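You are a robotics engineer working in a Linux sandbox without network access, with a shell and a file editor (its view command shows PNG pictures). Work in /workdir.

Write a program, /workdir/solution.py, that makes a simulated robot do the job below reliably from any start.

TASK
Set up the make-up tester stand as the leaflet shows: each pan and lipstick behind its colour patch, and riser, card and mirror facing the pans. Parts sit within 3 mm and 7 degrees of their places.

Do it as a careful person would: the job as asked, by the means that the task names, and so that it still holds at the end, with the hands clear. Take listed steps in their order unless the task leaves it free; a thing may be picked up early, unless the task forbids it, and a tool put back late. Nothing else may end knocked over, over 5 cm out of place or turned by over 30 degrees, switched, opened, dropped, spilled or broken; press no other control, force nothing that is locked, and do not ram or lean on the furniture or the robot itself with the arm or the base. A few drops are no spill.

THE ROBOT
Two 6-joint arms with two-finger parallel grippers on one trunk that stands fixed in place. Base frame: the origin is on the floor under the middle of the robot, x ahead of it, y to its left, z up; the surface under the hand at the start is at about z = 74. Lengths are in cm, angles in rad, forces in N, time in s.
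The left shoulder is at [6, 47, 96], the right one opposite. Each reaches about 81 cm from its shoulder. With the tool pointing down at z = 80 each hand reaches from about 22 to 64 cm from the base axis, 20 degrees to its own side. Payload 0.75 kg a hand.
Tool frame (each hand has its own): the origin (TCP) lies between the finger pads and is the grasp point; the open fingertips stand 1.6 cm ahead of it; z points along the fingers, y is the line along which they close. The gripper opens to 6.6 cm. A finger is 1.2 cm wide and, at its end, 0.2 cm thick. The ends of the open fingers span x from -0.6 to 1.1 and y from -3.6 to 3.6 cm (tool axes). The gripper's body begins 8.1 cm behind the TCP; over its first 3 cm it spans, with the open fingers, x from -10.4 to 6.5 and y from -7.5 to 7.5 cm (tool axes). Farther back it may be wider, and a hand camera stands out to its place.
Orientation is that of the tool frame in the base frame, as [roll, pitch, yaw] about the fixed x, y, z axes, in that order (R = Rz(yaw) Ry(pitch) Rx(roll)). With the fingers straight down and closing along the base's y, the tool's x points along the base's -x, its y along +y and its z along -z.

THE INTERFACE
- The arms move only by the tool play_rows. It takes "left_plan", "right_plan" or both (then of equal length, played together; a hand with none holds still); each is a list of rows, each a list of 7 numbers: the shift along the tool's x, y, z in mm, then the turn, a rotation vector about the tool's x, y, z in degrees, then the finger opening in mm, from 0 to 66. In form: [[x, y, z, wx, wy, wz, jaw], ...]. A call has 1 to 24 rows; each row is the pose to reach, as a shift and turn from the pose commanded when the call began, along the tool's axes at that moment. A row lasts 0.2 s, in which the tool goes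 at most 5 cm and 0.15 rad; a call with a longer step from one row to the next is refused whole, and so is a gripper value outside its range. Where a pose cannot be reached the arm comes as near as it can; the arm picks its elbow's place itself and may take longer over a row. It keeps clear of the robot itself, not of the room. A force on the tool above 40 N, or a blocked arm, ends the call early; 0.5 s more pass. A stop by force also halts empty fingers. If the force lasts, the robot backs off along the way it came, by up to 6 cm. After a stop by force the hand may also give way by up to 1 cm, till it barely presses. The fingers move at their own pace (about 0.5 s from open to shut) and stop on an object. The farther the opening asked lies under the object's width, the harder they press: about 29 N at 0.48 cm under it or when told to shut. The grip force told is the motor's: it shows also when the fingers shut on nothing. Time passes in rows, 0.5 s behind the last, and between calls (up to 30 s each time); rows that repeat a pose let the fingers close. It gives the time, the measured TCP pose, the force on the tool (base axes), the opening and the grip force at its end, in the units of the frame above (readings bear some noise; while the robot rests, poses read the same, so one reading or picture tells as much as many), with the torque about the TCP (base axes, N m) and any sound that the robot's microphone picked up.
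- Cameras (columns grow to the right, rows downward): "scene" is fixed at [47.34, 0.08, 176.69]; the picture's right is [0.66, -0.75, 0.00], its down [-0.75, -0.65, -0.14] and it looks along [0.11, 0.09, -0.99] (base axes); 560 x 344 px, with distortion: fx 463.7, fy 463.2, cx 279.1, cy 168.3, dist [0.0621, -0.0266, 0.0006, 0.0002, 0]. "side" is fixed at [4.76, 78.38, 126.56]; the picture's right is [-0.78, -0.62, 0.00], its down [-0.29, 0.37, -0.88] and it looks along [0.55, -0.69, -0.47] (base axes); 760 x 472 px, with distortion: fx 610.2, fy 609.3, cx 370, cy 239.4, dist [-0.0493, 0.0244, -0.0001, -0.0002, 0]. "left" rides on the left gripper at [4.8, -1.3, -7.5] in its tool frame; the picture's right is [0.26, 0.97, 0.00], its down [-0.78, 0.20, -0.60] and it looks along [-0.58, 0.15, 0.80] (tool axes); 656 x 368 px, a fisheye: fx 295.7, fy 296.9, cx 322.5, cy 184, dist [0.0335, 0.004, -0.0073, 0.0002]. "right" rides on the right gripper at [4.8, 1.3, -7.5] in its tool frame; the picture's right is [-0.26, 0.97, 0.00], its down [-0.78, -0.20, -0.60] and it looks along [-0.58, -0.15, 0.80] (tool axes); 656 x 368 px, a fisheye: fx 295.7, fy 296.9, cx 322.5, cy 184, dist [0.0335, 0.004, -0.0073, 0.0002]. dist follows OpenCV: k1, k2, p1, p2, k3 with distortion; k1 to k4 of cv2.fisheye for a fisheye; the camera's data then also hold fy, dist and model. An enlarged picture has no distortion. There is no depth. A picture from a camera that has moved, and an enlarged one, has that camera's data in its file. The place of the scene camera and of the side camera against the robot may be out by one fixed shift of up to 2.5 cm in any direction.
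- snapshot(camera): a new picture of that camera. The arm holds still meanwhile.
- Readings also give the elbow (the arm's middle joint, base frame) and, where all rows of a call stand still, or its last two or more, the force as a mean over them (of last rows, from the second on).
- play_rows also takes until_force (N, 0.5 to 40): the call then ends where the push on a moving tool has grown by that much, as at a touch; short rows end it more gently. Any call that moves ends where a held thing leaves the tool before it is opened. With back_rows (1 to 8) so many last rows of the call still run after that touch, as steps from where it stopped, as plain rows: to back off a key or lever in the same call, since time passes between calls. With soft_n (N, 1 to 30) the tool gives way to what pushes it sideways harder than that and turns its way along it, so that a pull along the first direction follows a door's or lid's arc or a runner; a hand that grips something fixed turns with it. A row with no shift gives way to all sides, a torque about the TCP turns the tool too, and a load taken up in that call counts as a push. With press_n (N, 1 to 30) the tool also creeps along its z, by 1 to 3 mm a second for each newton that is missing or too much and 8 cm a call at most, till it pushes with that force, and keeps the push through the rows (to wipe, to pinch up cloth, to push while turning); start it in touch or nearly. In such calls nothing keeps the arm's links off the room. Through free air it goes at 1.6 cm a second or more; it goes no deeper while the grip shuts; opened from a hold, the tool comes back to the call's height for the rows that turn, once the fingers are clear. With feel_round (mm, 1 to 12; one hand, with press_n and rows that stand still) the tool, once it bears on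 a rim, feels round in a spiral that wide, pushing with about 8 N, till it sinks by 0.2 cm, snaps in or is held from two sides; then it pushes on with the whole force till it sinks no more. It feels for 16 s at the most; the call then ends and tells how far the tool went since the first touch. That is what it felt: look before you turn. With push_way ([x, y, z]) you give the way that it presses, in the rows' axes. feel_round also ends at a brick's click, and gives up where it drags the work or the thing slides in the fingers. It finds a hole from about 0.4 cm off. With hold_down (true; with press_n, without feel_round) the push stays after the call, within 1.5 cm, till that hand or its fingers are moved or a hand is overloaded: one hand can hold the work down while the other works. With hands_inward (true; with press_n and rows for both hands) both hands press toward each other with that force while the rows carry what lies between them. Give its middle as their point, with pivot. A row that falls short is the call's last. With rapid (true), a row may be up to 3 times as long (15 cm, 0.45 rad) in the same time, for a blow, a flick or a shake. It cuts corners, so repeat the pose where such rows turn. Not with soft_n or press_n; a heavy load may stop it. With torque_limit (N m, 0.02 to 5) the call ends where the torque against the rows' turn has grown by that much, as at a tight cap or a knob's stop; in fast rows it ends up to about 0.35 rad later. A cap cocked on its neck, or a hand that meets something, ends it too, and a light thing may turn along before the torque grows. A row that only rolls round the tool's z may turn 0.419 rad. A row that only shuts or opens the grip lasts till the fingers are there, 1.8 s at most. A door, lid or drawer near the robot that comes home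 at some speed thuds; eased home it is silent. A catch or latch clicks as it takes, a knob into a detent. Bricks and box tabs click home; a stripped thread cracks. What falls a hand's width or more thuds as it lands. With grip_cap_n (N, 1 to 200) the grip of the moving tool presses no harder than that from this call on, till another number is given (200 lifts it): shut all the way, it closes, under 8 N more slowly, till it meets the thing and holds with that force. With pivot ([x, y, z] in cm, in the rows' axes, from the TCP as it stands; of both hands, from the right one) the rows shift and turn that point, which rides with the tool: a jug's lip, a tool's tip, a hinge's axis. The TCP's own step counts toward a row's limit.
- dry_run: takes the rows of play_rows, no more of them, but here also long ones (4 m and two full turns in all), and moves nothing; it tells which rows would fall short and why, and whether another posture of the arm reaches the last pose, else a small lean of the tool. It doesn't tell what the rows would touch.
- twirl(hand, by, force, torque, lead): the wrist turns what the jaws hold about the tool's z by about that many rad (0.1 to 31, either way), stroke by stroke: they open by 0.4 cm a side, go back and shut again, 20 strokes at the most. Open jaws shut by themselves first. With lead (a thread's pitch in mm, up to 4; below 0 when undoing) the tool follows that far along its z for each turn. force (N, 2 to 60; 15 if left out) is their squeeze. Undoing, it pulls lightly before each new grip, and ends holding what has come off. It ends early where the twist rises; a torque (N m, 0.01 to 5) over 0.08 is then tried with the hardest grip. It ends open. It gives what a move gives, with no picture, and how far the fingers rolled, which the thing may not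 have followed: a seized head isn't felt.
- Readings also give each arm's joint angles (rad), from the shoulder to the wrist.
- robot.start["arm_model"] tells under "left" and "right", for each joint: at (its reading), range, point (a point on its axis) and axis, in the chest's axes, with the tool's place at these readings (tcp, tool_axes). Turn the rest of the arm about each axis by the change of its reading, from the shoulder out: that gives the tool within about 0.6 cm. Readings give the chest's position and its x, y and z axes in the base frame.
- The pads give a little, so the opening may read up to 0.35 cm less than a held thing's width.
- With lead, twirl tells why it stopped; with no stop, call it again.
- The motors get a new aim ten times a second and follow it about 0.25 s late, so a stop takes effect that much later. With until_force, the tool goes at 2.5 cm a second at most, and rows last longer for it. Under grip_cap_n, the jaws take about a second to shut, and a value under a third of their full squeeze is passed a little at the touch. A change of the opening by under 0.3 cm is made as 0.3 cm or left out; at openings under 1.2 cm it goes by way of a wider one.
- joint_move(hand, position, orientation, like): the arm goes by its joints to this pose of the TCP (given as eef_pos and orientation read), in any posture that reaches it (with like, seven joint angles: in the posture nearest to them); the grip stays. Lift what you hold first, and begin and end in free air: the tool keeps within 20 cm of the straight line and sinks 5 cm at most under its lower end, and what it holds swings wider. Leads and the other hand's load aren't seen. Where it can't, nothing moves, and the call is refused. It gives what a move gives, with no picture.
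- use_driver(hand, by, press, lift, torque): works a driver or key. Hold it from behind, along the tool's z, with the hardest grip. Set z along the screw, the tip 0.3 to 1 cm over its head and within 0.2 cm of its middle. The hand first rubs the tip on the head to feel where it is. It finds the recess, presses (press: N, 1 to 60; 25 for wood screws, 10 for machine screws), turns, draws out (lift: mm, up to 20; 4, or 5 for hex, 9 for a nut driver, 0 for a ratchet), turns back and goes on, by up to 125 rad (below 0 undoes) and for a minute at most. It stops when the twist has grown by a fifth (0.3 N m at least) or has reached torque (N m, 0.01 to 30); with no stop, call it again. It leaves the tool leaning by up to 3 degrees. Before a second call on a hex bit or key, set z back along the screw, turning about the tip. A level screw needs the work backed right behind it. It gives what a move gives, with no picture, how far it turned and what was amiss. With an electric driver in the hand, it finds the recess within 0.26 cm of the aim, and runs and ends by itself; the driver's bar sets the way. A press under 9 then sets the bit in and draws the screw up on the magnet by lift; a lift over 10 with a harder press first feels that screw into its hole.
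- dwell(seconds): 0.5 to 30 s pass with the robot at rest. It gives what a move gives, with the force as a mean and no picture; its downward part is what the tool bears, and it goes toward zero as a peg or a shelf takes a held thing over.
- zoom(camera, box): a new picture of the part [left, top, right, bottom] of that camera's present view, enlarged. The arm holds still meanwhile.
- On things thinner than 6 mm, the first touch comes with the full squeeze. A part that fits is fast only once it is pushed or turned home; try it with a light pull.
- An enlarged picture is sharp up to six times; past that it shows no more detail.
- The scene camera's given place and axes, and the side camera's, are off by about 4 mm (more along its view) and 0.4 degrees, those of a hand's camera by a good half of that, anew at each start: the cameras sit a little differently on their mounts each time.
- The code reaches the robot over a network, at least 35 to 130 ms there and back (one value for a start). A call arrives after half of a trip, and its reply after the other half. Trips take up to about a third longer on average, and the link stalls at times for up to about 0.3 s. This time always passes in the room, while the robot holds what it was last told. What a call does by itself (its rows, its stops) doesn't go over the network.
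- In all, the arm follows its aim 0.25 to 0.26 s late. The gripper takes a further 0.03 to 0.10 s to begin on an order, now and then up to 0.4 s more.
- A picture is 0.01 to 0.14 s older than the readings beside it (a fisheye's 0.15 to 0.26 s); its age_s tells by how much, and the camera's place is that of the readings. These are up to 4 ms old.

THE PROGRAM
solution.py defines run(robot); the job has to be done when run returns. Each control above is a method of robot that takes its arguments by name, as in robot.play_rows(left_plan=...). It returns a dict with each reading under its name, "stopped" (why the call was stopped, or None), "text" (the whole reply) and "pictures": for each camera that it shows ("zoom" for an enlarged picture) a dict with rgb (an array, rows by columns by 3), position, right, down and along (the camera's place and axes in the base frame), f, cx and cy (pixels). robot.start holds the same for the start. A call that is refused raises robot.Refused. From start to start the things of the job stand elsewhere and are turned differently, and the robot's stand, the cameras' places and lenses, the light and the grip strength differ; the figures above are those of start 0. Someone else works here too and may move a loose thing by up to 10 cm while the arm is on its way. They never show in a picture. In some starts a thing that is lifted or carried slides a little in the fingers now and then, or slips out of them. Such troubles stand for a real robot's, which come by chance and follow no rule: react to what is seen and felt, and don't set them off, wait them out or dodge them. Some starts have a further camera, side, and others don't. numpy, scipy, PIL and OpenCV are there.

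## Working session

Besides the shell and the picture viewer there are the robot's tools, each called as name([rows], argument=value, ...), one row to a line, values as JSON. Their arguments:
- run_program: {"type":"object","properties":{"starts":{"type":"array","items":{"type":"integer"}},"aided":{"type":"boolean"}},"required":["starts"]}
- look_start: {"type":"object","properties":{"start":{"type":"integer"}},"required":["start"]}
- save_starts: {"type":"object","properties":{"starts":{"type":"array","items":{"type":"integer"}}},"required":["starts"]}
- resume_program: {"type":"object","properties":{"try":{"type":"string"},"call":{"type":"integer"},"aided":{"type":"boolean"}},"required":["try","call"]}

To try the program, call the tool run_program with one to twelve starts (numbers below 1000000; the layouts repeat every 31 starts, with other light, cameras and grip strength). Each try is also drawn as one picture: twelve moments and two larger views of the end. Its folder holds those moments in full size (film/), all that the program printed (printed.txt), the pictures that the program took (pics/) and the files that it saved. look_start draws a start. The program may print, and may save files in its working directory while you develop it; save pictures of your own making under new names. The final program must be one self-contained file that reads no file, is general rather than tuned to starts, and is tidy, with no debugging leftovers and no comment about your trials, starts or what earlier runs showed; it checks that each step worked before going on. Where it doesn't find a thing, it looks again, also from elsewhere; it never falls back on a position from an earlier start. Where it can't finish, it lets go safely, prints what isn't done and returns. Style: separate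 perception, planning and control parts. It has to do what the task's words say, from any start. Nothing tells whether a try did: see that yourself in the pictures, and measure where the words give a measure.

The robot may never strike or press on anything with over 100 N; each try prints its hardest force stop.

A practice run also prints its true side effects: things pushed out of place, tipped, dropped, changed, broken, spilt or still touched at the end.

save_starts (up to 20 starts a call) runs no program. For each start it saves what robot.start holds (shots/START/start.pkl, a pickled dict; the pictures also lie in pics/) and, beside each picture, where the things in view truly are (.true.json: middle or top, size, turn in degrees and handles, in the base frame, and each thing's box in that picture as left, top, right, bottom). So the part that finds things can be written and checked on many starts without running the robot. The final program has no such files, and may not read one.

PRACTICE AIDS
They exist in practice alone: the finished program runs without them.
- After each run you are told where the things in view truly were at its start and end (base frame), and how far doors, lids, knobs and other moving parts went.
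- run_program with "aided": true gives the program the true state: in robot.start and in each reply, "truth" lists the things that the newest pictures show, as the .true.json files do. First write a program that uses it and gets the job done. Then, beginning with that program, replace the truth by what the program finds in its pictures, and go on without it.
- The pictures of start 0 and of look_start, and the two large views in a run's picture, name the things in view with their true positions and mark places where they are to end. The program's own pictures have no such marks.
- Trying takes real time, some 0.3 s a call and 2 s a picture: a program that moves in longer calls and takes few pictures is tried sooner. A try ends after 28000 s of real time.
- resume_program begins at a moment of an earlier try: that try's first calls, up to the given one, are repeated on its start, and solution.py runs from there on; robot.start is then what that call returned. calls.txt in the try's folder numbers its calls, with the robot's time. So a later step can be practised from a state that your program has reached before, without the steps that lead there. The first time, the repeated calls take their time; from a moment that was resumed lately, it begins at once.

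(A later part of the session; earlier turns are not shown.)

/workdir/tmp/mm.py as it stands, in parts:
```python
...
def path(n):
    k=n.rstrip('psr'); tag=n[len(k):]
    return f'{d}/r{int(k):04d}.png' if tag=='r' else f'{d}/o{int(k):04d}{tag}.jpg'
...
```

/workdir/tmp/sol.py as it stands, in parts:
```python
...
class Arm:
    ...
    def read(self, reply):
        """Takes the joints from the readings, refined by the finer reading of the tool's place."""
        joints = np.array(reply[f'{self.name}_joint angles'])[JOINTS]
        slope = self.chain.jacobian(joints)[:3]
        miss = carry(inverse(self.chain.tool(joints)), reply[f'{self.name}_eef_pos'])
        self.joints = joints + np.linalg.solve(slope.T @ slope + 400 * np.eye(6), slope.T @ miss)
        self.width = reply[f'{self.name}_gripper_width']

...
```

```bash
cd /workdir && cat > tmp/t.py <<'EOF'
import sys; sys.argv=['','19']; sys.path.insert(0,'/workdir/tmp')
from ctl import *
import collections
G=collections.defaultdict(list)
for m in R:
    p=m['prev']
    if m['free'] and p and m['trav']<8:
        key=('after contact' if not p['free'] else 'after long' if p['trav']>8 else 'after short', f"j2 {m['before'][1]:+.0f}>{m['ways'][1]:+.0f}")
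        G[key].append(m['err'])
for k,e in sorted(G.items()):
    e=np.array(e)
    if len(e)>4: print(k,len(e),'z mean %.2f sd %.2f max %.2f'%(e[:,2].mean(),e[:,2].std(),abs(e[:,2]).max()),'xy rms %.2f'%np.sqrt((e[:,:2]**2).sum(1).mean()))
print()
S=[m for m in R if m['d'].endswith('t7') and m['arm']=='left'][8:40]
for m in S: print(m['n'],m['load'],int(m['free']),'%.1f'%m['trav'],m['ways'].astype(int),(1000*m['short']).round(0).astype(int),m['err'].round(2),round(1000*m['slack'][1]))
EOF
python3 tmp/t.py
```

```text
('after contact', 'j2 +1>-1') 85 z mean 0.02 sd 0.28 max 0.93 xy rms 0.14
('after contact', 'j2 -1>-1') 8 z mean -0.05 sd 0.14 max 0.24 xy rms 0.09
('after long', 'j2 +1>+1') 119 z mean -0.03 sd 0.10 max 0.30 xy rms 0.13
('after long', 'j2 +1>-1') 28 z mean -0.15 sd 0.37 max 1.11 xy rms 0.14
('after long', 'j2 -1>+1') 42 z mean -0.12 sd 0.16 max 0.48 xy rms 0.17
('after short', 'j2 +1>+1') 313 z mean 0.02 sd 0.22 max 1.33 xy rms 0.12
('after short', 'j2 +1>-1') 127 z mean -0.19 sd 0.47 max 3.44 xy rms 0.16
('after short', 'j2 -1>+1') 59 z mean -0.00 sd 0.27 max 1.15 xy rms 0.11
('after short', 'j2 -1>-1') 33 z mean -0.27 sd 0.71 max 3.53 xy rms 0.21

40 None 1 19.4 [-1  1 -1  1  1 -1] [ 3 -9  3 -1 -4  4] [ 0.09  0.05 -0.21] 11
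44 None 1 48.4 [ 1  1 -1 -1 -1  1] [ 0 -3 -1 -5  7  3] [ 0.02 -0.09 -0.14] 10
47 None 1 4.7 [-1  1 -1 -1 -1  1] [-1 -1  1  4 -5 -6] [-0.06  0.04 -0.02] 9
49 None 1 1.4 [-1  1 -1 -1 -1 -1] [ 3 -2  6 -4 -5  8] [0.13 0.07 0.05] 9
50 None 1 0.2 [ 1 -1  1 -1 -1  1] [ 0 -1  3 -6 -3  5] [ 0.02 -0.04 -0.  ] 9
52 green pan 1 2.0 [ 0 -1 -1  1  1 -1] [  1 -18   2 -12  -5   5] [-0.4   0.   -0.81] 10
53 green pan 1 42.3 [ 1  1  1 -1 -1  1] [-1  7 -1  3 -1  0] [ 0.03 -0.06  0.35] 11
56 green pan 1 1.7 [ 1  0  1 -1 -1  1] [-1 -3 -3  0  3 -6] [-0.11  0.01 -0.22] 12
57 green pan 1 0.3 [-1  1 -1 -1 -1 -1] [0 3 1 3 3 0] [ 0.13 -0.1   0.26] 12
58 green pan 1 0.7 [ 0  1  1  1 -1  1] [-1 -1 -4 -4  3 -2] [-0.16 -0.   -0.18] 11
61 green pan 1 1.5 [ 1 -1  1 -1  1 -1] [ -2 -20  -3   1   0  -1] [-0.36  0.27 -1.2 ] 11
62 green pan 1 1.2 [-1 -1 -1 -1 -1  1] [ 0  0  3  2  2 -7] [ 0.12 -0.12  0.12] 19
63 green pan 1 0.6 [ 0  1  1  0 -1 -1] [-1  2 -1 -3 -1  6] [-0.07 -0.04  0.08] 19
64 green pan 1 0.5 [-1  1  0 -1 -1  1] [ 0  5 -1  0  7 -1] [ 0.15 -0.18  0.33] 19
67 green pan 1 1.0 [-1 -1 -1  1  1 -1] [ 0 -3 -6  0  4 -1] [-0.14  0.1  -0.33] 19
68 green pan 1 0.2 [ 0  1 -1 -1 -1  1] [ 0  4  1  3 -4 -4] [0.06 0.01 0.24] 20
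69 green pan 1 0.7 [ 0  1  1  1 -1  0] [-1  2 -1 -1  0 -1] [-0.05 -0.04  0.07] 21
70 green pan 1 0.4 [-1  1  0 -1 -1  1] [ 0 -2 -1 -1  2  1] [-0.03  0.02 -0.13] 21
73 green pan 0 0.8 [ 0  1  1 -1 -1  1] [-2  4  4  4 -8 -1] [ 0.06 -0.05  0.35] 21
74 green pan 0 0.5 [-1  0  1  1 -1  1] [-1  1  6  1 -5  1] [ 0.07 -0.08  0.18] 21
76 None 1 6.1 [ 1 -1  1  1  1 -1] [ 1  2 -1 -4  2  2] [ 0.02 -0.02  0.08] 21
79 None 1 48.3 [-1 -1  1  1 -1 -1] [ 1 14  3 -1  2  5] [ 0.37 -0.05  0.59] 21
82 None 1 5.5 [ 1  1  1  1 -1 -1] [ 0 -7 -5  0  7  4] [-0.2   0.13 -0.36] 20
84 None 1 1.2 [ 1  1 -1  1 -1 -1] [  0   0   4   7 -10 -12] [-0.05  0.02  0.07] 19
86 blue pan 1 2.1 [ 0 -1 -1 -1  1  1] [ 1  2  3  3 -4 -5] [0.07 0.   0.12] 19
87 blue pan 1 25.9 [ 1  1  1  1 -1 -1] [-2 -5 -2 -4 -3  5] [-0.28 -0.06 -0.33] 18
90 blue pan 1 0.9 [ 1  1 -1 -1  1  1] [ 1 -1  0  6  3 -5] [ 0.12  0.12 -0.07] 18
91 blue pan 1 0.4 [ 1  1  1  1 -1 -1] [ 1  0  3  3 -1 -3] [0.11 0.04 0.06] 18
92 blue pan 1 0.5 [ 1  1  1  1 -1 -1] [ 0 -1 -1  0  1 -1] [-0.03  0.02 -0.1 ] 18
95 blue pan 0 0.9 [-1  1  1  1 -1 -1] [ 0  9 -2  0 -2  1] [ 0.04 -0.03  0.41] 18
96 blue pan 0 0.5 [ 0  1  1  1 -1  0] [ 0  4 -4 -1  6  2] [ 0.07 -0.02  0.12] 18
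98 None 1 6.1 [-1 -1  1 -1  1  1] [ 0 -7  2 -1 -2 -1] [-0.07  0.   -0.3 ] 18
```

```bash
cd /workdir && cat > tmp/ins.py <<'EOF'
import sys,re,glob,collections,numpy as np
G=collections.defaultdict(list); L=collections.defaultdict(list)
for f in sorted(glob.glob('/workdir/runs/%03d_start*/log.txt'%int(sys.argv[1]))):
    t=open(f).read(); st=f.split('start')[-1].split('/')[0]
    for sec in t.split('\n== ')[1:]:
        name=sec.split(' call')[0]; kind=name.split()[-1] if 'brush' not in name else name
        G[kind].append((sec.count('sunk [0 0]'),sec.count('sunk'),sec.count('miss [')))
        for l in sec.splitlines():
            if l.startswith('  found') and '(' in l: print(st,name,l[:90])
            if l.startswith('   left'):
                v=[float(x) for x in re.findall(r'-?\d+\.\d*',l)]; L[kind].append(v)
                if max(abs(np.array(v[:3])))>0.2 or max(abs(np.array(v[3:6])))>4 or v[6]<0.45: print(st,l)
for k,v in G.items(): print(k,'lowerings',collections.Counter(a for a,b,c in v),'presses',sorted(collections.Counter(b for a,b,c in v).items()),'line-ups',sorted(collections.Counter(c for a,b,c in v).items()))
for k,v in L.items(): v=np.array(v); print(k,v.mean(0).round(2),v.std(0).round(2))
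EOF
python3 tmp/ins.py 19
```

```text
2 pink pan   found 113 goldP(54.9,35.2,-2) 0.3s
2 card   found 243 foot(69.8,-16.5,-81) 1.4s
2 rose lipstick   found 372 foot(67.8,-35.2,1) 1.1s
3 red lipstick   found 463 foot(65.4,-15.3,-122) 1.7s
pan lowerings Counter({1: 40}) presses [(1, 21), (2, 14), (4, 4), (5, 1)] line-ups [(1, 32), (2, 6), (3, 2)]
riser lowerings Counter({1: 4, 3: 1}) presses [(2, 2), (5, 1), (8, 1), (13, 1)] line-ups [(1, 4), (3, 1)]
card lowerings Counter({1: 3, 0: 2}) presses [(0, 2), (2, 3)] line-ups [(0, 2), (1, 2), (2, 1)]
lipstick lowerings Counter({1: 13, 2: 7}) presses [(2, 5), (3, 9), (4, 2), (5, 2), (6, 1), (7, 1)] line-ups [(1, 17), (2, 3)]
mirror lowerings Counter({1: 4, 2: 1}) presses [(5, 2), (6, 1), (7, 1), (11, 1)] line-ups [(1, 3), (2, 1), (5, 1)]
big brush lowerings Counter({1: 5}) presses [(2, 3), (3, 1), (8, 1)] line-ups [(1, 4), (2, 1)]
slim brush lowerings Counter({1: 4, 2: 1}) presses [(2, 2), (3, 1), (6, 1), (7, 1)] line-ups [(1, 2), (2, 2), (3, 1)]
pan [-0.01 -0.02  0.06 -0.07  0.65  0.48  0.77  0.9 ] [0.06 0.05 0.04 0.39 0.95 0.5  0.08 0.05]
riser [-0.03 -0.04 -0.01 -0.76 -0.08  0.04  0.72  0.94] [0.03 0.02 0.02 0.29 0.07 0.1  0.03 0.01]
lipstick [ 0.01 -0.02 -0.06  0.41 -0.13  0.08  0.69  0.65] [0.04 0.04 0.02 0.23 0.43 0.62 0.08 0.14]
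mirror [ 0.03 -0.01 -0.02 -0.78 -0.54 -0.14  0.69  0.9 ] [0.06 0.02 0.07 0.64 1.32 0.26 0.08 0.02]
big brush [ 0.09 -0.03  0.03  0.02 -0.14  0.    0.73  0.97] [0.04 0.05 0.02 0.35 0.14 0.   0.04 0.01]
slim brush [-0.04  0.02  0.03  0.04 -0.16  0.    0.78  0.9 ] [0.05 0.02 0.02 0.19 0.96 0.   0.03 0.04]
card [-0.03  0.08  0.08  1.77 -1.2  -0.17  0.67  0.87] [0.02 0.02 0.03 1.41 0.99 0.05 0.07 0.07]
```

```bash
cd /workdir; ls; wc -l src/*.py; df -h /workdir | tail -1
```

```text
build.py
pics
runs
shots
solution.py
src
start0
tmp
   41 src/p00_head.py
  216 src/p10_geometry.py
  115 src/p20_parts.py
  213 src/p25_things.py
  278 src/p30_vision.py
   99 src/p35_survey.py
   92 src/p38_look.py
   69 src/p40_kinematics.py
   79 src/p45_calibration.py
  248 src/p50_planning.py
  138 src/p60_control.py
  309 src/p70_job.py
 1897 total
/dev/vda        252G  5.5G   76G   7% /
```

```bash
cd /workdir; cat src/p00_head.py src/p10_geometry.py src/p20_parts.py src/p25_things.py
```

```text
"""Sets up the make-up tester stand in the order of its leaflet."""
import functools
import itertools
import math
from dataclasses import dataclass, field

import cv2
import numpy as np
from scipy.spatial import ConvexHull
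from scipy.spatial.transform import Rotation

TABLE_Z = 74.0

# Colour of a top face under white balance, then the range of shading that it shows.
COLOURS = {
    'table': ((0.39, 0.57, 0.58), 0.25, 1.3),
    'glass': ((0.39, 0.57, 0.58), 0.2, 1.3),
    'white': ((1.00, 1.00, 1.00), 0.5, 1.7),
    'shade': ((0.55, 0.58, 0.58), 0.4, 1.35),
    'black': ((0.20, 0.21, 0.21), 0.1, 1.4),
    'brass': ((0.90, 0.78, 0.37), 0.2, 1.5),
    'wood': ((0.85, 0.65, 0.42), 0.25, 1.2),
    'blue': ((0.26, 0.43, 0.77), 0.14, 1.3),
    'brown': ((0.50, 0.34, 0.24), 0.14, 1.3),
    'gold': ((0.92, 0.75, 0.30), 0.14, 1.3),
    'green': ((0.30, 0.63, 0.36), 0.14, 1.3),
    'grey': ((0.49, 0.51, 0.53), 0.14, 1.3),
    'orange': ((0.96, 0.55, 0.25), 0.14, 1.3),
    'pink': ((0.96, 0.65, 0.77), 0.14, 1.3),
    'purple': ((0.52, 0.33, 0.70), 0.14, 1.3),
    'red': ((0.80, 0.22, 0.24), 0.14, 1.3),
    'rose': ((0.92, 0.50, 0.68), 0.14, 1.3),
    'card': ((0.95, 0.72, 0.82), 0.35, 1.2),
    'blush': ((0.88, 0.56, 0.69), 0.35, 1.2),
    'cream': ((0.92, 0.84, 0.81), 0.35, 1.2),
    'petrol': ((0.20, 0.50, 0.52), 0.25, 1.2),
    'hair': ((0.42, 0.33, 0.27), 0.14, 1.3),
}
COLOUR_INDEX = {name: index for index, name in enumerate(COLOURS)}


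# ---------------------------------------------------------------------------
# Geometry: poses are 4 x 4 matrices, lengths are in cm
# ---------------------------------------------------------------------------

def rigid(rotation=None, shift=(0, 0, 0)):
    pose = np.eye(4)
    if rotation is not None:
        pose[:3, :3] = rotation
    pose[:3, 3] = shift
    return pose


def rotation_of(vector):
    return cv2.Rodrigues(np.asarray(vector, float))[0]


def vector_of(rotation):
    return Rotation.from_matrix(rotation[:3, :3]).as_rotvec()


def shifted(x=0.0, y=0.0, z=0.0):
    return rigid(None, (x, y, z))


def turned(axis, degrees):
    return rigid(rotation_of(np.eye(3)['xyz'.index(axis)] * np.radians(degrees)))


def turned_about(point, axis, degrees):
    return shifted(*point) @ turned(axis, degrees) @ shifted(*np.negative(point))


def standing(x, y, yaw, z=TABLE_Z):
    return shifted(x, y, z) @ turned('z', yaw)


def inverse(pose):
    return rigid(pose[:3, :3].T, -pose[:3, :3].T @ pose[:3, 3])


def carry(pose, points):
    return np.asarray(points, float) @ pose[:3, :3].T + pose[:3, 3]


def twist(six):
    """The pose with the shift six[:3] and the rotation vector six[3:]."""
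    return rigid(rotation_of(six[3:]), six[:3])


def six_of(pose):
    return np.r_[pose[:3, 3], vector_of(pose)]


def between(start, end, share):
    turn = rotation_of(share * vector_of(start[:3, :3].T @ end[:3, :3]))
    return rigid(start[:3, :3] @ turn, start[:3, 3] + share * (end[:3, 3] - start[:3, 3]))


def yaw_of(pose):
    return np.degrees(np.arctan2(pose[1, 0] - pose[0, 1], pose[0, 0] + pose[1, 1]))


def lean_of(pose):
    return np.degrees(np.arccos(np.clip(pose[2, 2], -1, 1)))


def wrapped(degrees, period=360):
    return (degrees + period / 2) % period - period / 2


def length(vectors):
    return np.linalg.norm(vectors, axis=-1)


def unit(vectors):
    return vectors / np.maximum(length(vectors), 1e-9)[..., None]


class Solid:
    """A convex body of one colour."""

    def __init__(self, colour, points, outlined=True):
        self.colour, self.outlined = colour, outlined
        self.points = np.asarray(points, float)
        self.hull = ConvexHull(self.points)
        self.planes = np.unique(self.hull.equations.round(6) + 0.0, axis=0)

    def moved(self, pose):
        return Solid(self.colour, carry(pose, self.points), self.outlined)

    def edges(self):
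        """Each edge as its two ends and the normals of its two faces."""
        normals = self.hull.equations[:, :3]
        for face, neighbours in enumerate(self.hull.neighbors):
            for corner, other in enumerate(neighbours):
                if other > face and normals[face] @ normals[other] < 0.9999:
                    ends = self.points[np.delete(self.hull.simplices[face], corner)]
                    yield ends[0], ends[1], normals[face], normals[other]


def block(colour, width, depth, low, high, at=(0, 0), outlined=True):
    corners = [(at[0] + a * width / 2, at[1] + b * depth / 2, z)
               for a in (-1, 1) for b in (-1, 1) for z in (low, high)]
    return Solid(colour, corners, outlined)


def circle(radius, sides=20):
    angles = np.arange(sides) * 2 * np.pi / sides
    return radius * np.column_stack([np.cos(angles), np.sin(angles)])


def lathed(colour, profile, at=(0, 0), outlined=True):
    """A round body about an upright axis; profile lists (radius, height)."""
    return Solid(colour, [(*(point + at), z) for radius, z in profile for point in circle(radius)], outlined)


def rectangle(width, depth):
    return np.array([(-1, -1), (1, -1), (1, 1), (-1, 1)]) * (width / 2, depth / 2)


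class Mark:
    """A flat convex outline on a face: a print or a hole. It lies in the x-y plane of its pose."""

    def __init__(self, colour, ground, outline, pose):
        self.colour, self.ground = colour, ground
        self.points = carry(pose, np.column_stack([outline, np.zeros(len(outline))]))
        self.outline, self.pose, self.normal = outline, pose, pose[:3, 2]

    def moved(self, pose):
        return Mark(self.colour, self.ground, self.outline, pose @ self.pose)


class Shape:
    """Solids and marks, with points sampled along all their edges."""

    def __init__(self, solids, marks=(), step=0.25):
        self.solids, self.marks = list(solids), list(marks)
        rows = []
        for solid in self.solids:
            if solid.outlined:
                rows += [(*edge, solid.colour, None) for edge in solid.edges()]
        for mark in self.marks:
            for start, end in zip(mark.points, np.roll(mark.points, -1, axis=0)):
                outward = unit(np.cross(end - start, mark.normal))
                rows.append((start, end, mark.normal, outward, mark.colour, mark.ground))
        samples = []
        for start, end, first, second, colour, ground in rows:
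            count = max(1, round(length(end - start) / step))
            for share in (np.arange(count) + 0.5) / count:
                samples.append([*(start + share * (end - start)), *unit(end - start), *first, *second,
                                COLOUR_INDEX[colour], COLOUR_INDEX.get(ground, -1)])
        samples = np.array(samples).reshape(-1, 14)
        self.edge_points, self.edge_ways, self.first, self.second = np.split(samples[:, :12], 4, axis=1)
        self.inner, self.outer = samples[:, 12:].T.astype(int)
        self.points = np.vstack([solid.points for solid in self.solids])
        low, high = self.points.min(0), self.points.max(0)
        self.middle, self.radius = (low + high) / 2, length(high - low) / 2
        self.planes = np.vstack([solid.planes for solid in self.solids])
        self.first_planes = np.cumsum([0, *(len(solid.planes) for solid in self.solids[:-1])])
        self.fillers = self.scattered(120)

    def scattered(self, count):
        """Points strewn through the solids."""
        random = np.random.default_rng(0)
        areas = np.array([solid.hull.area * (solid.outlined + 1e-6) for solid in self.solids])
        solids = [self.solids[index] for index in random.choice(len(areas), count, p=areas / areas.sum())]
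        weights = [random.dirichlet(np.full(len(solid.points), 2 / len(solid.points))) for solid in solids]
        return np.array([(0.85 * weight + 0.15 / len(weight)) @ solid.points for weight, solid in zip(weights, solids)])

    def probes(self):
        """The corners, and points about half a centimetre apart along all edges."""
        points = np.vstack([self.points, *(np.linspace(start, end, int(length(end - start) / 0.5) + 2)
                                           for solid in self.solids for start, end, _, _ in solid.edges())])
        return points[np.unique(np.round(points / 0.3), axis=0, return_index=True)[1]]

    def first_hit(self, origin, rays):
        """How far along each ray (of unit length) the shape is met, and the colour there."""
        depth, colour = np.full(len(rays), np.inf), np.full(len(rays), -1)
        along = rays @ (self.middle - origin)
        near = np.flatnonzero(length(self.middle - origin) ** 2 - along ** 2 < self.radius ** 2)
        for solid in self.solids if len(near) else ():
            slope = rays[near] @ solid.planes[:, :3].T
            slope[np.abs(slope) < 1e-12] = 1e-12
            reach = -(solid.planes[:, :3] @ origin + solid.planes[:, 3]) / slope
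            entry = np.where(slope < 0, reach, 0).max(1)
            hit = (entry > 0) & (entry < np.where(slope > 0, reach, np.inf).min(1)) & (entry < depth[near])
            depth[near[hit]], colour[near[hit]] = entry[hit], COLOUR_INDEX[solid.colour]
        for mark in self.marks if len(near) else ():
            height = (origin - mark.points[0]) @ mark.normal
            if height > 0:
                reach = height / np.maximum(-rays[near] @ mark.normal, 1e-9)
                inward = np.cross(mark.normal, np.roll(mark.points, -1, axis=0) - mark.points)
                inside = (origin + reach[:, None] * rays[near]) @ inward.T > (mark.points * inward).sum(1)
                colour[near[inside.all(1) & (np.abs(reach - depth[near]) < 0.05)]] = COLOUR_INDEX[mark.colour]
        return depth, colour

    def distance(self, points):
        """A lower bound of the least distance of the points from the shape; below 0 if one is inside."""
        heights = self.planes[:, :3] @ points.T + self.planes[:, 3:]
        return np.maximum.reduceat(heights, self.first_planes).min()


def gap_between(shape, pose, other, other_pose, within=3.0):
    """About the gap between two bodies, as far as it is less than within."""
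    relative = inverse(other_pose) @ pose
    middle = carry(relative, shape.middle[None])
    if length(middle[0] - other.middle) > shape.radius + other.radius + within \
            or other.distance(middle) > shape.radius + within:
        return within
    gap = min(within, other.distance(carry(relative, shape.probes)))
    if gap < other.radius:
        gap = min(gap, shape.distance(carry(inverse(relative), other.probes)))
    return gap


# ---------------------------------------------------------------------------
# The kit. A part's x runs to the right and its y to the back, as seen from its front.
# ---------------------------------------------------------------------------

PLATE_TOP = 1.6
COLUMNS = (-9.5, -5.5, -1.5, 2.5)
PAN_ROWS = ((-1.1, ('pink', 'purple', 'blue', 'green')), (-5.6, ('grey', 'gold', 'orange', 'brown')))
LIPSTICK_ROW = ('red', 'rose', 'orange', 'purple')
RISER_AT, SLOT_AT, SOCKET_AT = (-3.5, 3.5), (-3.5, 7.0), (8.6, 3.6)
BIG_TUBE_AT, SMALL_TUBE_AT = (6.8, -4.8), (10.3, -2.2)


def white_block(width, depth, low, high, at=(0, 0)):
    """Only the top of a white block stands out; its sides fade into their shadow."""
    return block('white', width, depth, high - 0.02, high, at), block('shade', width, depth, low, high - 0.02, at, False)


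def base_shape():
    solids = [*white_block(24, 16.4, 0, PLATE_TOP), *white_block(13, 1.5, PLATE_TOP, 3.0, SLOT_AT),
              block('brass', 2.35, 2.35, PLATE_TOP, 3.57, SOCKET_AT),
              lathed('brass', [(0.94, PLATE_TOP), (0.94, 4.2)], BIG_TUBE_AT),
              lathed('brass', [(0.74, PLATE_TOP), (0.74, 4.2)], SMALL_TUBE_AT)]
    solids += [lathed('brass', [(0.35, PLATE_TOP), (0.35, 2.2), (0.2, 2.4)], (RISER_AT[0] + side, RISER_AT[1]))
               for side in (-6, 6)]
    marks = [Mark(colour, 'white', rectangle(2.4, 0.55), shifted(x, y - 1.9, PLATE_TOP + 0.005))
             for y, colours in PAN_ROWS for x, colour in zip(COLUMNS, colours)]
    return Shape(solids, marks)


def pan_shape(colour):
    return Shape([block(colour, 2.67, 2.67, 0, 1.45)], step=0.12)


def lipstick_shape(colour):
    return Shape([block(colour, 1.86, 1.86, 0, 4.14), lathed('brass', [(0.735, 4.14), (0.735, 5.55)]),
                  lathed(colour, [(0.61, 5.55), (0.61, 6.3), (0.43, 7.0), (0.15, 7.3)])], step=0.15)


def riser_shape():
    marks = [Mark(colour, 'black', rectangle(2.03, 1.15), shifted(x - RISER_AT[0], -1.705, 1.75) @ turned('x', 90))
             for x, colour in zip(COLUMNS, LIPSTICK_ROW)]
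    return Shape([block('black', 16, 3.4, 0, 2.78)], marks)


def card_shape():
    corners = rectangle(12, 13) + (0, 6.5)
    prints = [('card', corners)]
    for colour, radius, middle in (('blush', 4.85, (-3.65, 1.65)), ('cream', 4.05, (4.05, 1.35))):
        blob = np.clip(circle(radius, 40) + middle, corners[0], corners[2])
        prints.append((colour, blob[ConvexHull(blob).vertices]))
    return Shape([block('white', 12, 0.3, 0, 13)],
                 [Mark(colour, 'white', outline, shifted(y=-0.155) @ turned('x', 90)) for colour, outline in prints])


def mirror_shape():
    disc = [(x, side * 0.325, 9.9 + z) for side in (-1, 1) for x, z in circle(2.88, 32)]
    marks = [Mark(colour, 'brass', circle(2.6, 32), turned('z', yaw) @ shifted(0, -0.33, 9.9) @ turned('x', 90))
             for colour, yaw in (('glass', 0), ('card', 180))]
    return Shape([block('brass', 0.8, 0.8, 0, 7.05), Solid('brass', disc)], marks, step=0.15)


def big_brush_shape():
    return Shape([lathed('pink', [(0.6, 0), (0.6, 7.8)]), lathed('brass', [(0.64, 7.8), (0.64, 9.8)]),
                  lathed('hair', [(0.64, 9.8), (1.14, 10.6), (1.27, 11.5), (1.0, 12.4), (0.3, 12.9)])], step=0.15)


def slim_brush_shape():
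    return Shape([lathed('petrol', [(0.38, 0), (0.38, 8.8)]), lathed('brass', [(0.43, 8.8), (0.43, 10.8)]),
                  lathed('hair', [(0.43, 10.8), (0.47, 11.6), (0.15, 12.5)])], step=0.15)


def holder_shape():
    return Shape([block('wood', 15.6, 3.96, 0, 3.0)])


def foot_shape():
    return Shape([block('wood', 10, 4, 0, 0.6), block('wood', 10, 1.6, 0.6, 2.4)])


def leaflet_shape():
    return Shape([block('white', 42, 0.3, low, high, (0, 0.15), high < 20).moved(turned('x', -15))
                  for low, high in ((0.1, 3), (3, 12), (12, 31.2))], step=0.5)


TABLE = (Shape([block('table', 200, 200, -3, 0, outlined=False)]), shifted(50, 0, TABLE_Z))
WALL = Shape([block('white', 120, 2, 0, 60, (0, 14.5), False)])
TRUNK = (Shape([block('black', 34, 130, 0, 11, outlined=False)]), shifted(2, 0, TABLE_Z))
FOREARM = Shape([block('black', 5.5, 5.5, -26, 2.5, outlined=False)])
SPOT = Shape([lathed('table', [(3.2, 0.5), (3.2, 4)], outlined=False)])
FINGERTIP = np.array([0.38, 0.0, 1.7])


@functools.lru_cache(maxsize=2)
def palm_shape(side):
    """The gripper without its fingers, in the tool's axes; side is the sign of the camera's y."""
    return Shape([block('black', 5.4, 15, -11, -8.1, (0.15, 0), False),
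                  block('black', 2.8, 2.8, -9.7, -6.9, (5.3, 1.4 * side), False),
                  block('black', 5.6, 6, -14, -8.1, (-7.8, 0), False),
                  block('black', 10, 6, -14, -10, (-2, 0), False), block('black', 6, 6, -22, -11, outlined=False)])


@functools.lru_cache(maxsize=64)
def finger_shape(opening):
    """Both fingers in the tool's axes; only their wedges are outlined."""
    solids = []
    for side in (-1, 1):
        wedge = [(x, y, 1.7) for x in (-0.12, 0.88) for y in (0.027, 0.196)]
        wedge += [(x, y, -3.5) for x in (-1.22, 1.98) for y in (0.497, 2.27)]
        root = [(x, y, z) for x, z in ((-1.3, -3.4), (2.1, -3.4), (-2.2, -4.2), (2.95, -4.2), (-2.2, -8.1), (2.4, -8.1),
                                       (2.95, -5.4)) for y in (0.49, 2.55)]
        solids += [Solid('black', [(x, side * (opening / 2 + y), z) for x, y, z in corners], corners is wedge)
                   for corners in (wedge, root)]
    return Shape(solids, step=0.15)


class Thing:
    """Something in the room. It lies at offset from its parent: another thing, an arm, or None for the world."""

    def __init__(self, name, shape, period=360, parent=None, offset=None):
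        self.name, self.shape, self.period = name, shape, period
        self.parent, self.offset = parent, offset
        self.doubt, self.yaws = 0.2, np.arange(0, period, 15 if shape.radius < 5 else 7.5)
        self.confirmed, self.sought, self.front_evidence, self.lost_at = False, False, 0.0, None

    @property
    def pose(self):
        if self.parent is None:
            return self.offset
        return None if self.parent.pose is None else self.parent.pose @ self.offset

    def put(self, pose, parent=None):
        self.parent, self.offset = parent, pose if parent is None else inverse(parent.pose) @ pose

    def lose(self):
        self.lost_at, self.parent, self.offset, self.sought = self.place, None, None, False

    @property
    def place(self):
        """Where it is, or was last known to be."""
        return self.root.lost_at if self.pose is None else self.pose[:3, 3]

    @property
    def expected(self):
        """The pose from which a fit starts."""
        return self.pose

    @property
    def root(self):
        """The thing that stands on the table and bears this one."""
        return self.parent.root if isinstance(self.parent, Thing) else self

    @property
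    def spread(self):
        """How far it may lie from where it is known, in its own axes."""
        doubt, lean = max(self.doubt, self.root.doubt), 0 if self.parent is None else 1.5
        turn = math.degrees(doubt / max(self.shape.radius, 3)) * (self.period > 45)
        return spread(doubt, doubt, 0.05 * lean, lean, lean, turn)

    @property
    def turns(self):
        """The turns after which it looks the same."""
        return [turned('z', yaw) for yaw in range(0, 360, self.period)]


@dataclass(eq=False)
class Seat:
    """A place for a part: a pose in the axes of host, or of the world if that is None, sunk in by depth.

    slant tells by how many degrees the part is meant to lean there, within the play of its hole.
    """
    host: Thing
    offset: np.ndarray
    depth: float = 0.0
    slant: float = 0.0

    @property
    def pose(self):
        return self.offset if self.host is None else self.host.pose @ self.offset

    def turned(self, turn):
        return Seat(self.host, self.offset @ turn, self.depth)

    def slanted(self, degrees):
        return Seat(self.host, self.offset @ turned('x', degrees), self.depth, abs(degrees))

    def raised(self, height):
        """The part's pose when drawn up by height: along its own axis out of a hole, straight up off a top."""
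        return self.pose @ shifted(z=height) if self.depth else shifted(z=height) @ self.pose


@dataclass(eq=False)
class Grasp:
    """A pose of the tool in a part's axes, and the part's width there.

    A part beyond an upright grasp is approached with a lean (degrees about its x) and tipped toward the robot.
    """
    pose: np.ndarray
    width: float
    cost: float
    lean: float = 0.0

    def entry(self):
        """The tool's pose in the axes of the part before that is tipped."""
        return turned_about(carry(self.pose, FINGERTIP), 'x', self.lean) @ self.pose

    def tipping(self):
        return turned_about((0, -2 * np.sign(self.lean), -1), 'x', 0.62 * self.lean)


def grasp_at(tip, heading, tilt, width, cost):
    """The fingertips at tip, closing across heading and pointing along it by tilt from straight down."""
    pose = shifted(*tip) @ turned('z', heading) @ turned('y', 180 - tilt) @ shifted(*-FINGERTIP)
    return Grasp(pose, width, cost)


def low_grasps(height, width, tilts, best_tilt, headings=(0,)):
    """Grasps on a part's upright axis with the fingers' lowest corner at height."""
    return [grasp_at((0, 0, height + 0.5 * abs(math.sin(math.radians(tilt)))), heading, tilt, width,
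                     abs(tilt - best_tilt) / 40 + 0.5 * (tilt < 0)) for heading in headings for tilt in tilts]


def card_grasps():
    upright = [grasp_at((x, 0, z), heading, tilt, 0.3, abs(x) / 12 + (11.1 - z) / 10 + abs(tilt) / 120)
               for x in (-4.5, -2.5, 0, 2.5, 4.5) for z in (11.1, 8.6) for heading in (0, 180) for tilt in range(-90, 91, 15)]
    return upright + [Grasp(grasp.pose, grasp.width, grasp.cost + 0.5 + abs(lean) / 15, lean)
                      for grasp in upright if carry(grasp.pose, FINGERTIP)[2] > 11 and grasp.pose[2, 2] < -0.6
                      for lean in range(-42, 43, 7) if lean]


def mirror_grasps():
    on_stem = [grasp_at((0, 0, z), heading, tilt, 0.8, abs(tilt - 45) / 60 + abs(z - 5) / 5)
               for z in (4, 5, 6) for heading in (0, 90, 180, 270) for tilt in (-75, -60, -45, *range(35, 90, 7))]
    on_disc = [grasp_at(carry(turned('z', heading) @ turned('y', -tilt), (0, 0, 0.8)) + (0, 0, 9.9), heading, tilt,
                        0.65, 0.5 + abs(tilt) / 120) for heading in (0, 180) for tilt in range(-90, 91, 15)]
    return on_stem + on_disc


def brush_grasps(width):
    return [grasp_at((0, 0, z), 0, tilt, width, abs(tilt - 40) / 60 + abs(z - 5) / 6 + 0.5 * (tilt < 0))
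            for z in (4, 5, 6, 7.3) for tilt in (-60, -45, *range(30, 80, 6))]


class Part(Thing):
    """A thing that belongs at the seat home. One that cannot stand alone waits at the seat stand."""

    def __init__(self, name, shape, period, grasps, home, stand=None):
        super().__init__(name, shape, period, *((stand.host, stand.offset) if stand else ()))
        self.grasps, self.home, self.stand = grasps, home, stand
        self.slants, self.failed, self.seated = (0,), set(), None

    @property
    def done(self):
        return self.seated is not None and self.parent is self.home.host

    @property
    def expected(self):
        return self.seated.pose if self.done else self.pose

    @property
    def seat(self):
        """Where it rests now."""
        depth = max([seat.depth for seat in (self.home, self.stand) if seat and seat.host is self.parent], default=0)
        return Seat(self.parent, self.offset, depth)


class Scene:
    """All things of the job, with the parts in the leaflet's order."""

    def __init__(self):
        base, leaflet = Thing('base', base_shape()), Thing('leaflet', leaflet_shape())
        holder, foot = Thing('holder', holder_shape()), Thing('foot', foot_shape())
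        pans = [Part(f'{colour} pan', pan_shape(colour), 90, low_grasps(0.62, 2.67, range(-25, 41, 5), 15),
                     Seat(base, shifted(x, y, PLATE_TOP - 0.5), 0.5))
                for y, colours in PAN_ROWS for x, colour in reversed(list(zip(COLUMNS, colours)))]
        riser = Part('riser', riser_shape(), 360, low_grasps(1.0, 3.4, range(-45, 46, 5), 10, (0, 180)),
                     Seat(base, shifted(*RISER_AT, PLATE_TOP), 0.8))
        card = Part('card', card_shape(), 360, card_grasps(), Seat(base, shifted(*SLOT_AT, 2.0), 1.0),
                    Seat(foot, shifted(0, 0, 1.0), 1.4))
        lipsticks = [Part(f'{colour} lipstick', lipstick_shape(colour), 90, low_grasps(2.3, 1.86, range(-40, 61, 5), 25),
                          Seat(riser, shifted(x - RISER_AT[0], 0, 1.38), 1.4))
                     for x, colour in reversed(list(zip(COLUMNS, LIPSTICK_ROW)))]
        mirror = Part('mirror', mirror_shape(), 360, mirror_grasps(), Seat(base, shifted(*SOCKET_AT, 1.8), 1.77),
                      Seat(holder, shifted(4.7, 0, 0.4), 2.6))
        brushes = [Part('big brush', big_brush_shape(), 18, brush_grasps(1.2),
                        Seat(base, shifted(*BIG_TUBE_AT, PLATE_TOP), 2.6), Seat(holder, shifted(-5.5, 0, 0.4), 2.6)),
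                   Part('slim brush', slim_brush_shape(), 18, brush_grasps(0.76),
                        Seat(base, shifted(*SMALL_TUBE_AT, PLATE_TOP), 2.6), Seat(holder, shifted(-1.0, 0, 0.4), 2.6))]
        base.doubt, leaflet.yaws, card.slants = 0, np.arange(-105, -74, 5), range(-9, 10, 3)
        self.base, self.leaflet, self.trodden = base, leaflet, {}
        self.parts = [*pans, riser, card, *lipsticks, mirror, *brushes]
        self.things = [base, leaflet, holder, foot, *self.parts]

    @property
    def missing(self):
        return [thing for thing in self.things if thing.parent is None and thing.pose is None]

    def settle(self, thing, pose):
        """Notes that a thing stands on the table at pose, and so that there is table under it."""
        thing.put(pose)
        thing.doubt, thing.confirmed = 0.6 * (thing is not self.base), thing in (self.base, self.leaflet)
        for one in (thing, *self.load(thing)):
            one.front_evidence = 0.0
        self.trodden[thing] = carry(pose, thing.shape.solids[0].points)[:, :2]

    def load(self, thing):
        """All things that sit in this one."""
        return [one for child in self.things if child.parent is thing for one in (child, *self.load(child))]

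    def assembly(self, thing):
        """The shape of a thing together with all that sits in it."""
        solids, marks = list(thing.shape.solids), list(thing.shape.marks)
        for child in self.things:
            if child.parent is thing:
                inner = self.assembly(child)
                solids += [solid.moved(child.offset) for solid in inner.solids]
                marks += [mark.moved(child.offset) for mark in inner.marks]
        return thing.shape if len(solids) == len(thing.shape.solids) else Shape(solids, marks)

    def standing(self, without=()):
        """The things whose place is known and that no hand holds."""
        return [thing for thing in self.things if thing not in without and thing.pose is not None and thing.root.parent is None]

    def bodies(self, without=()):
        return [(thing.shape, thing.pose) for thing in self.standing(without)]
```

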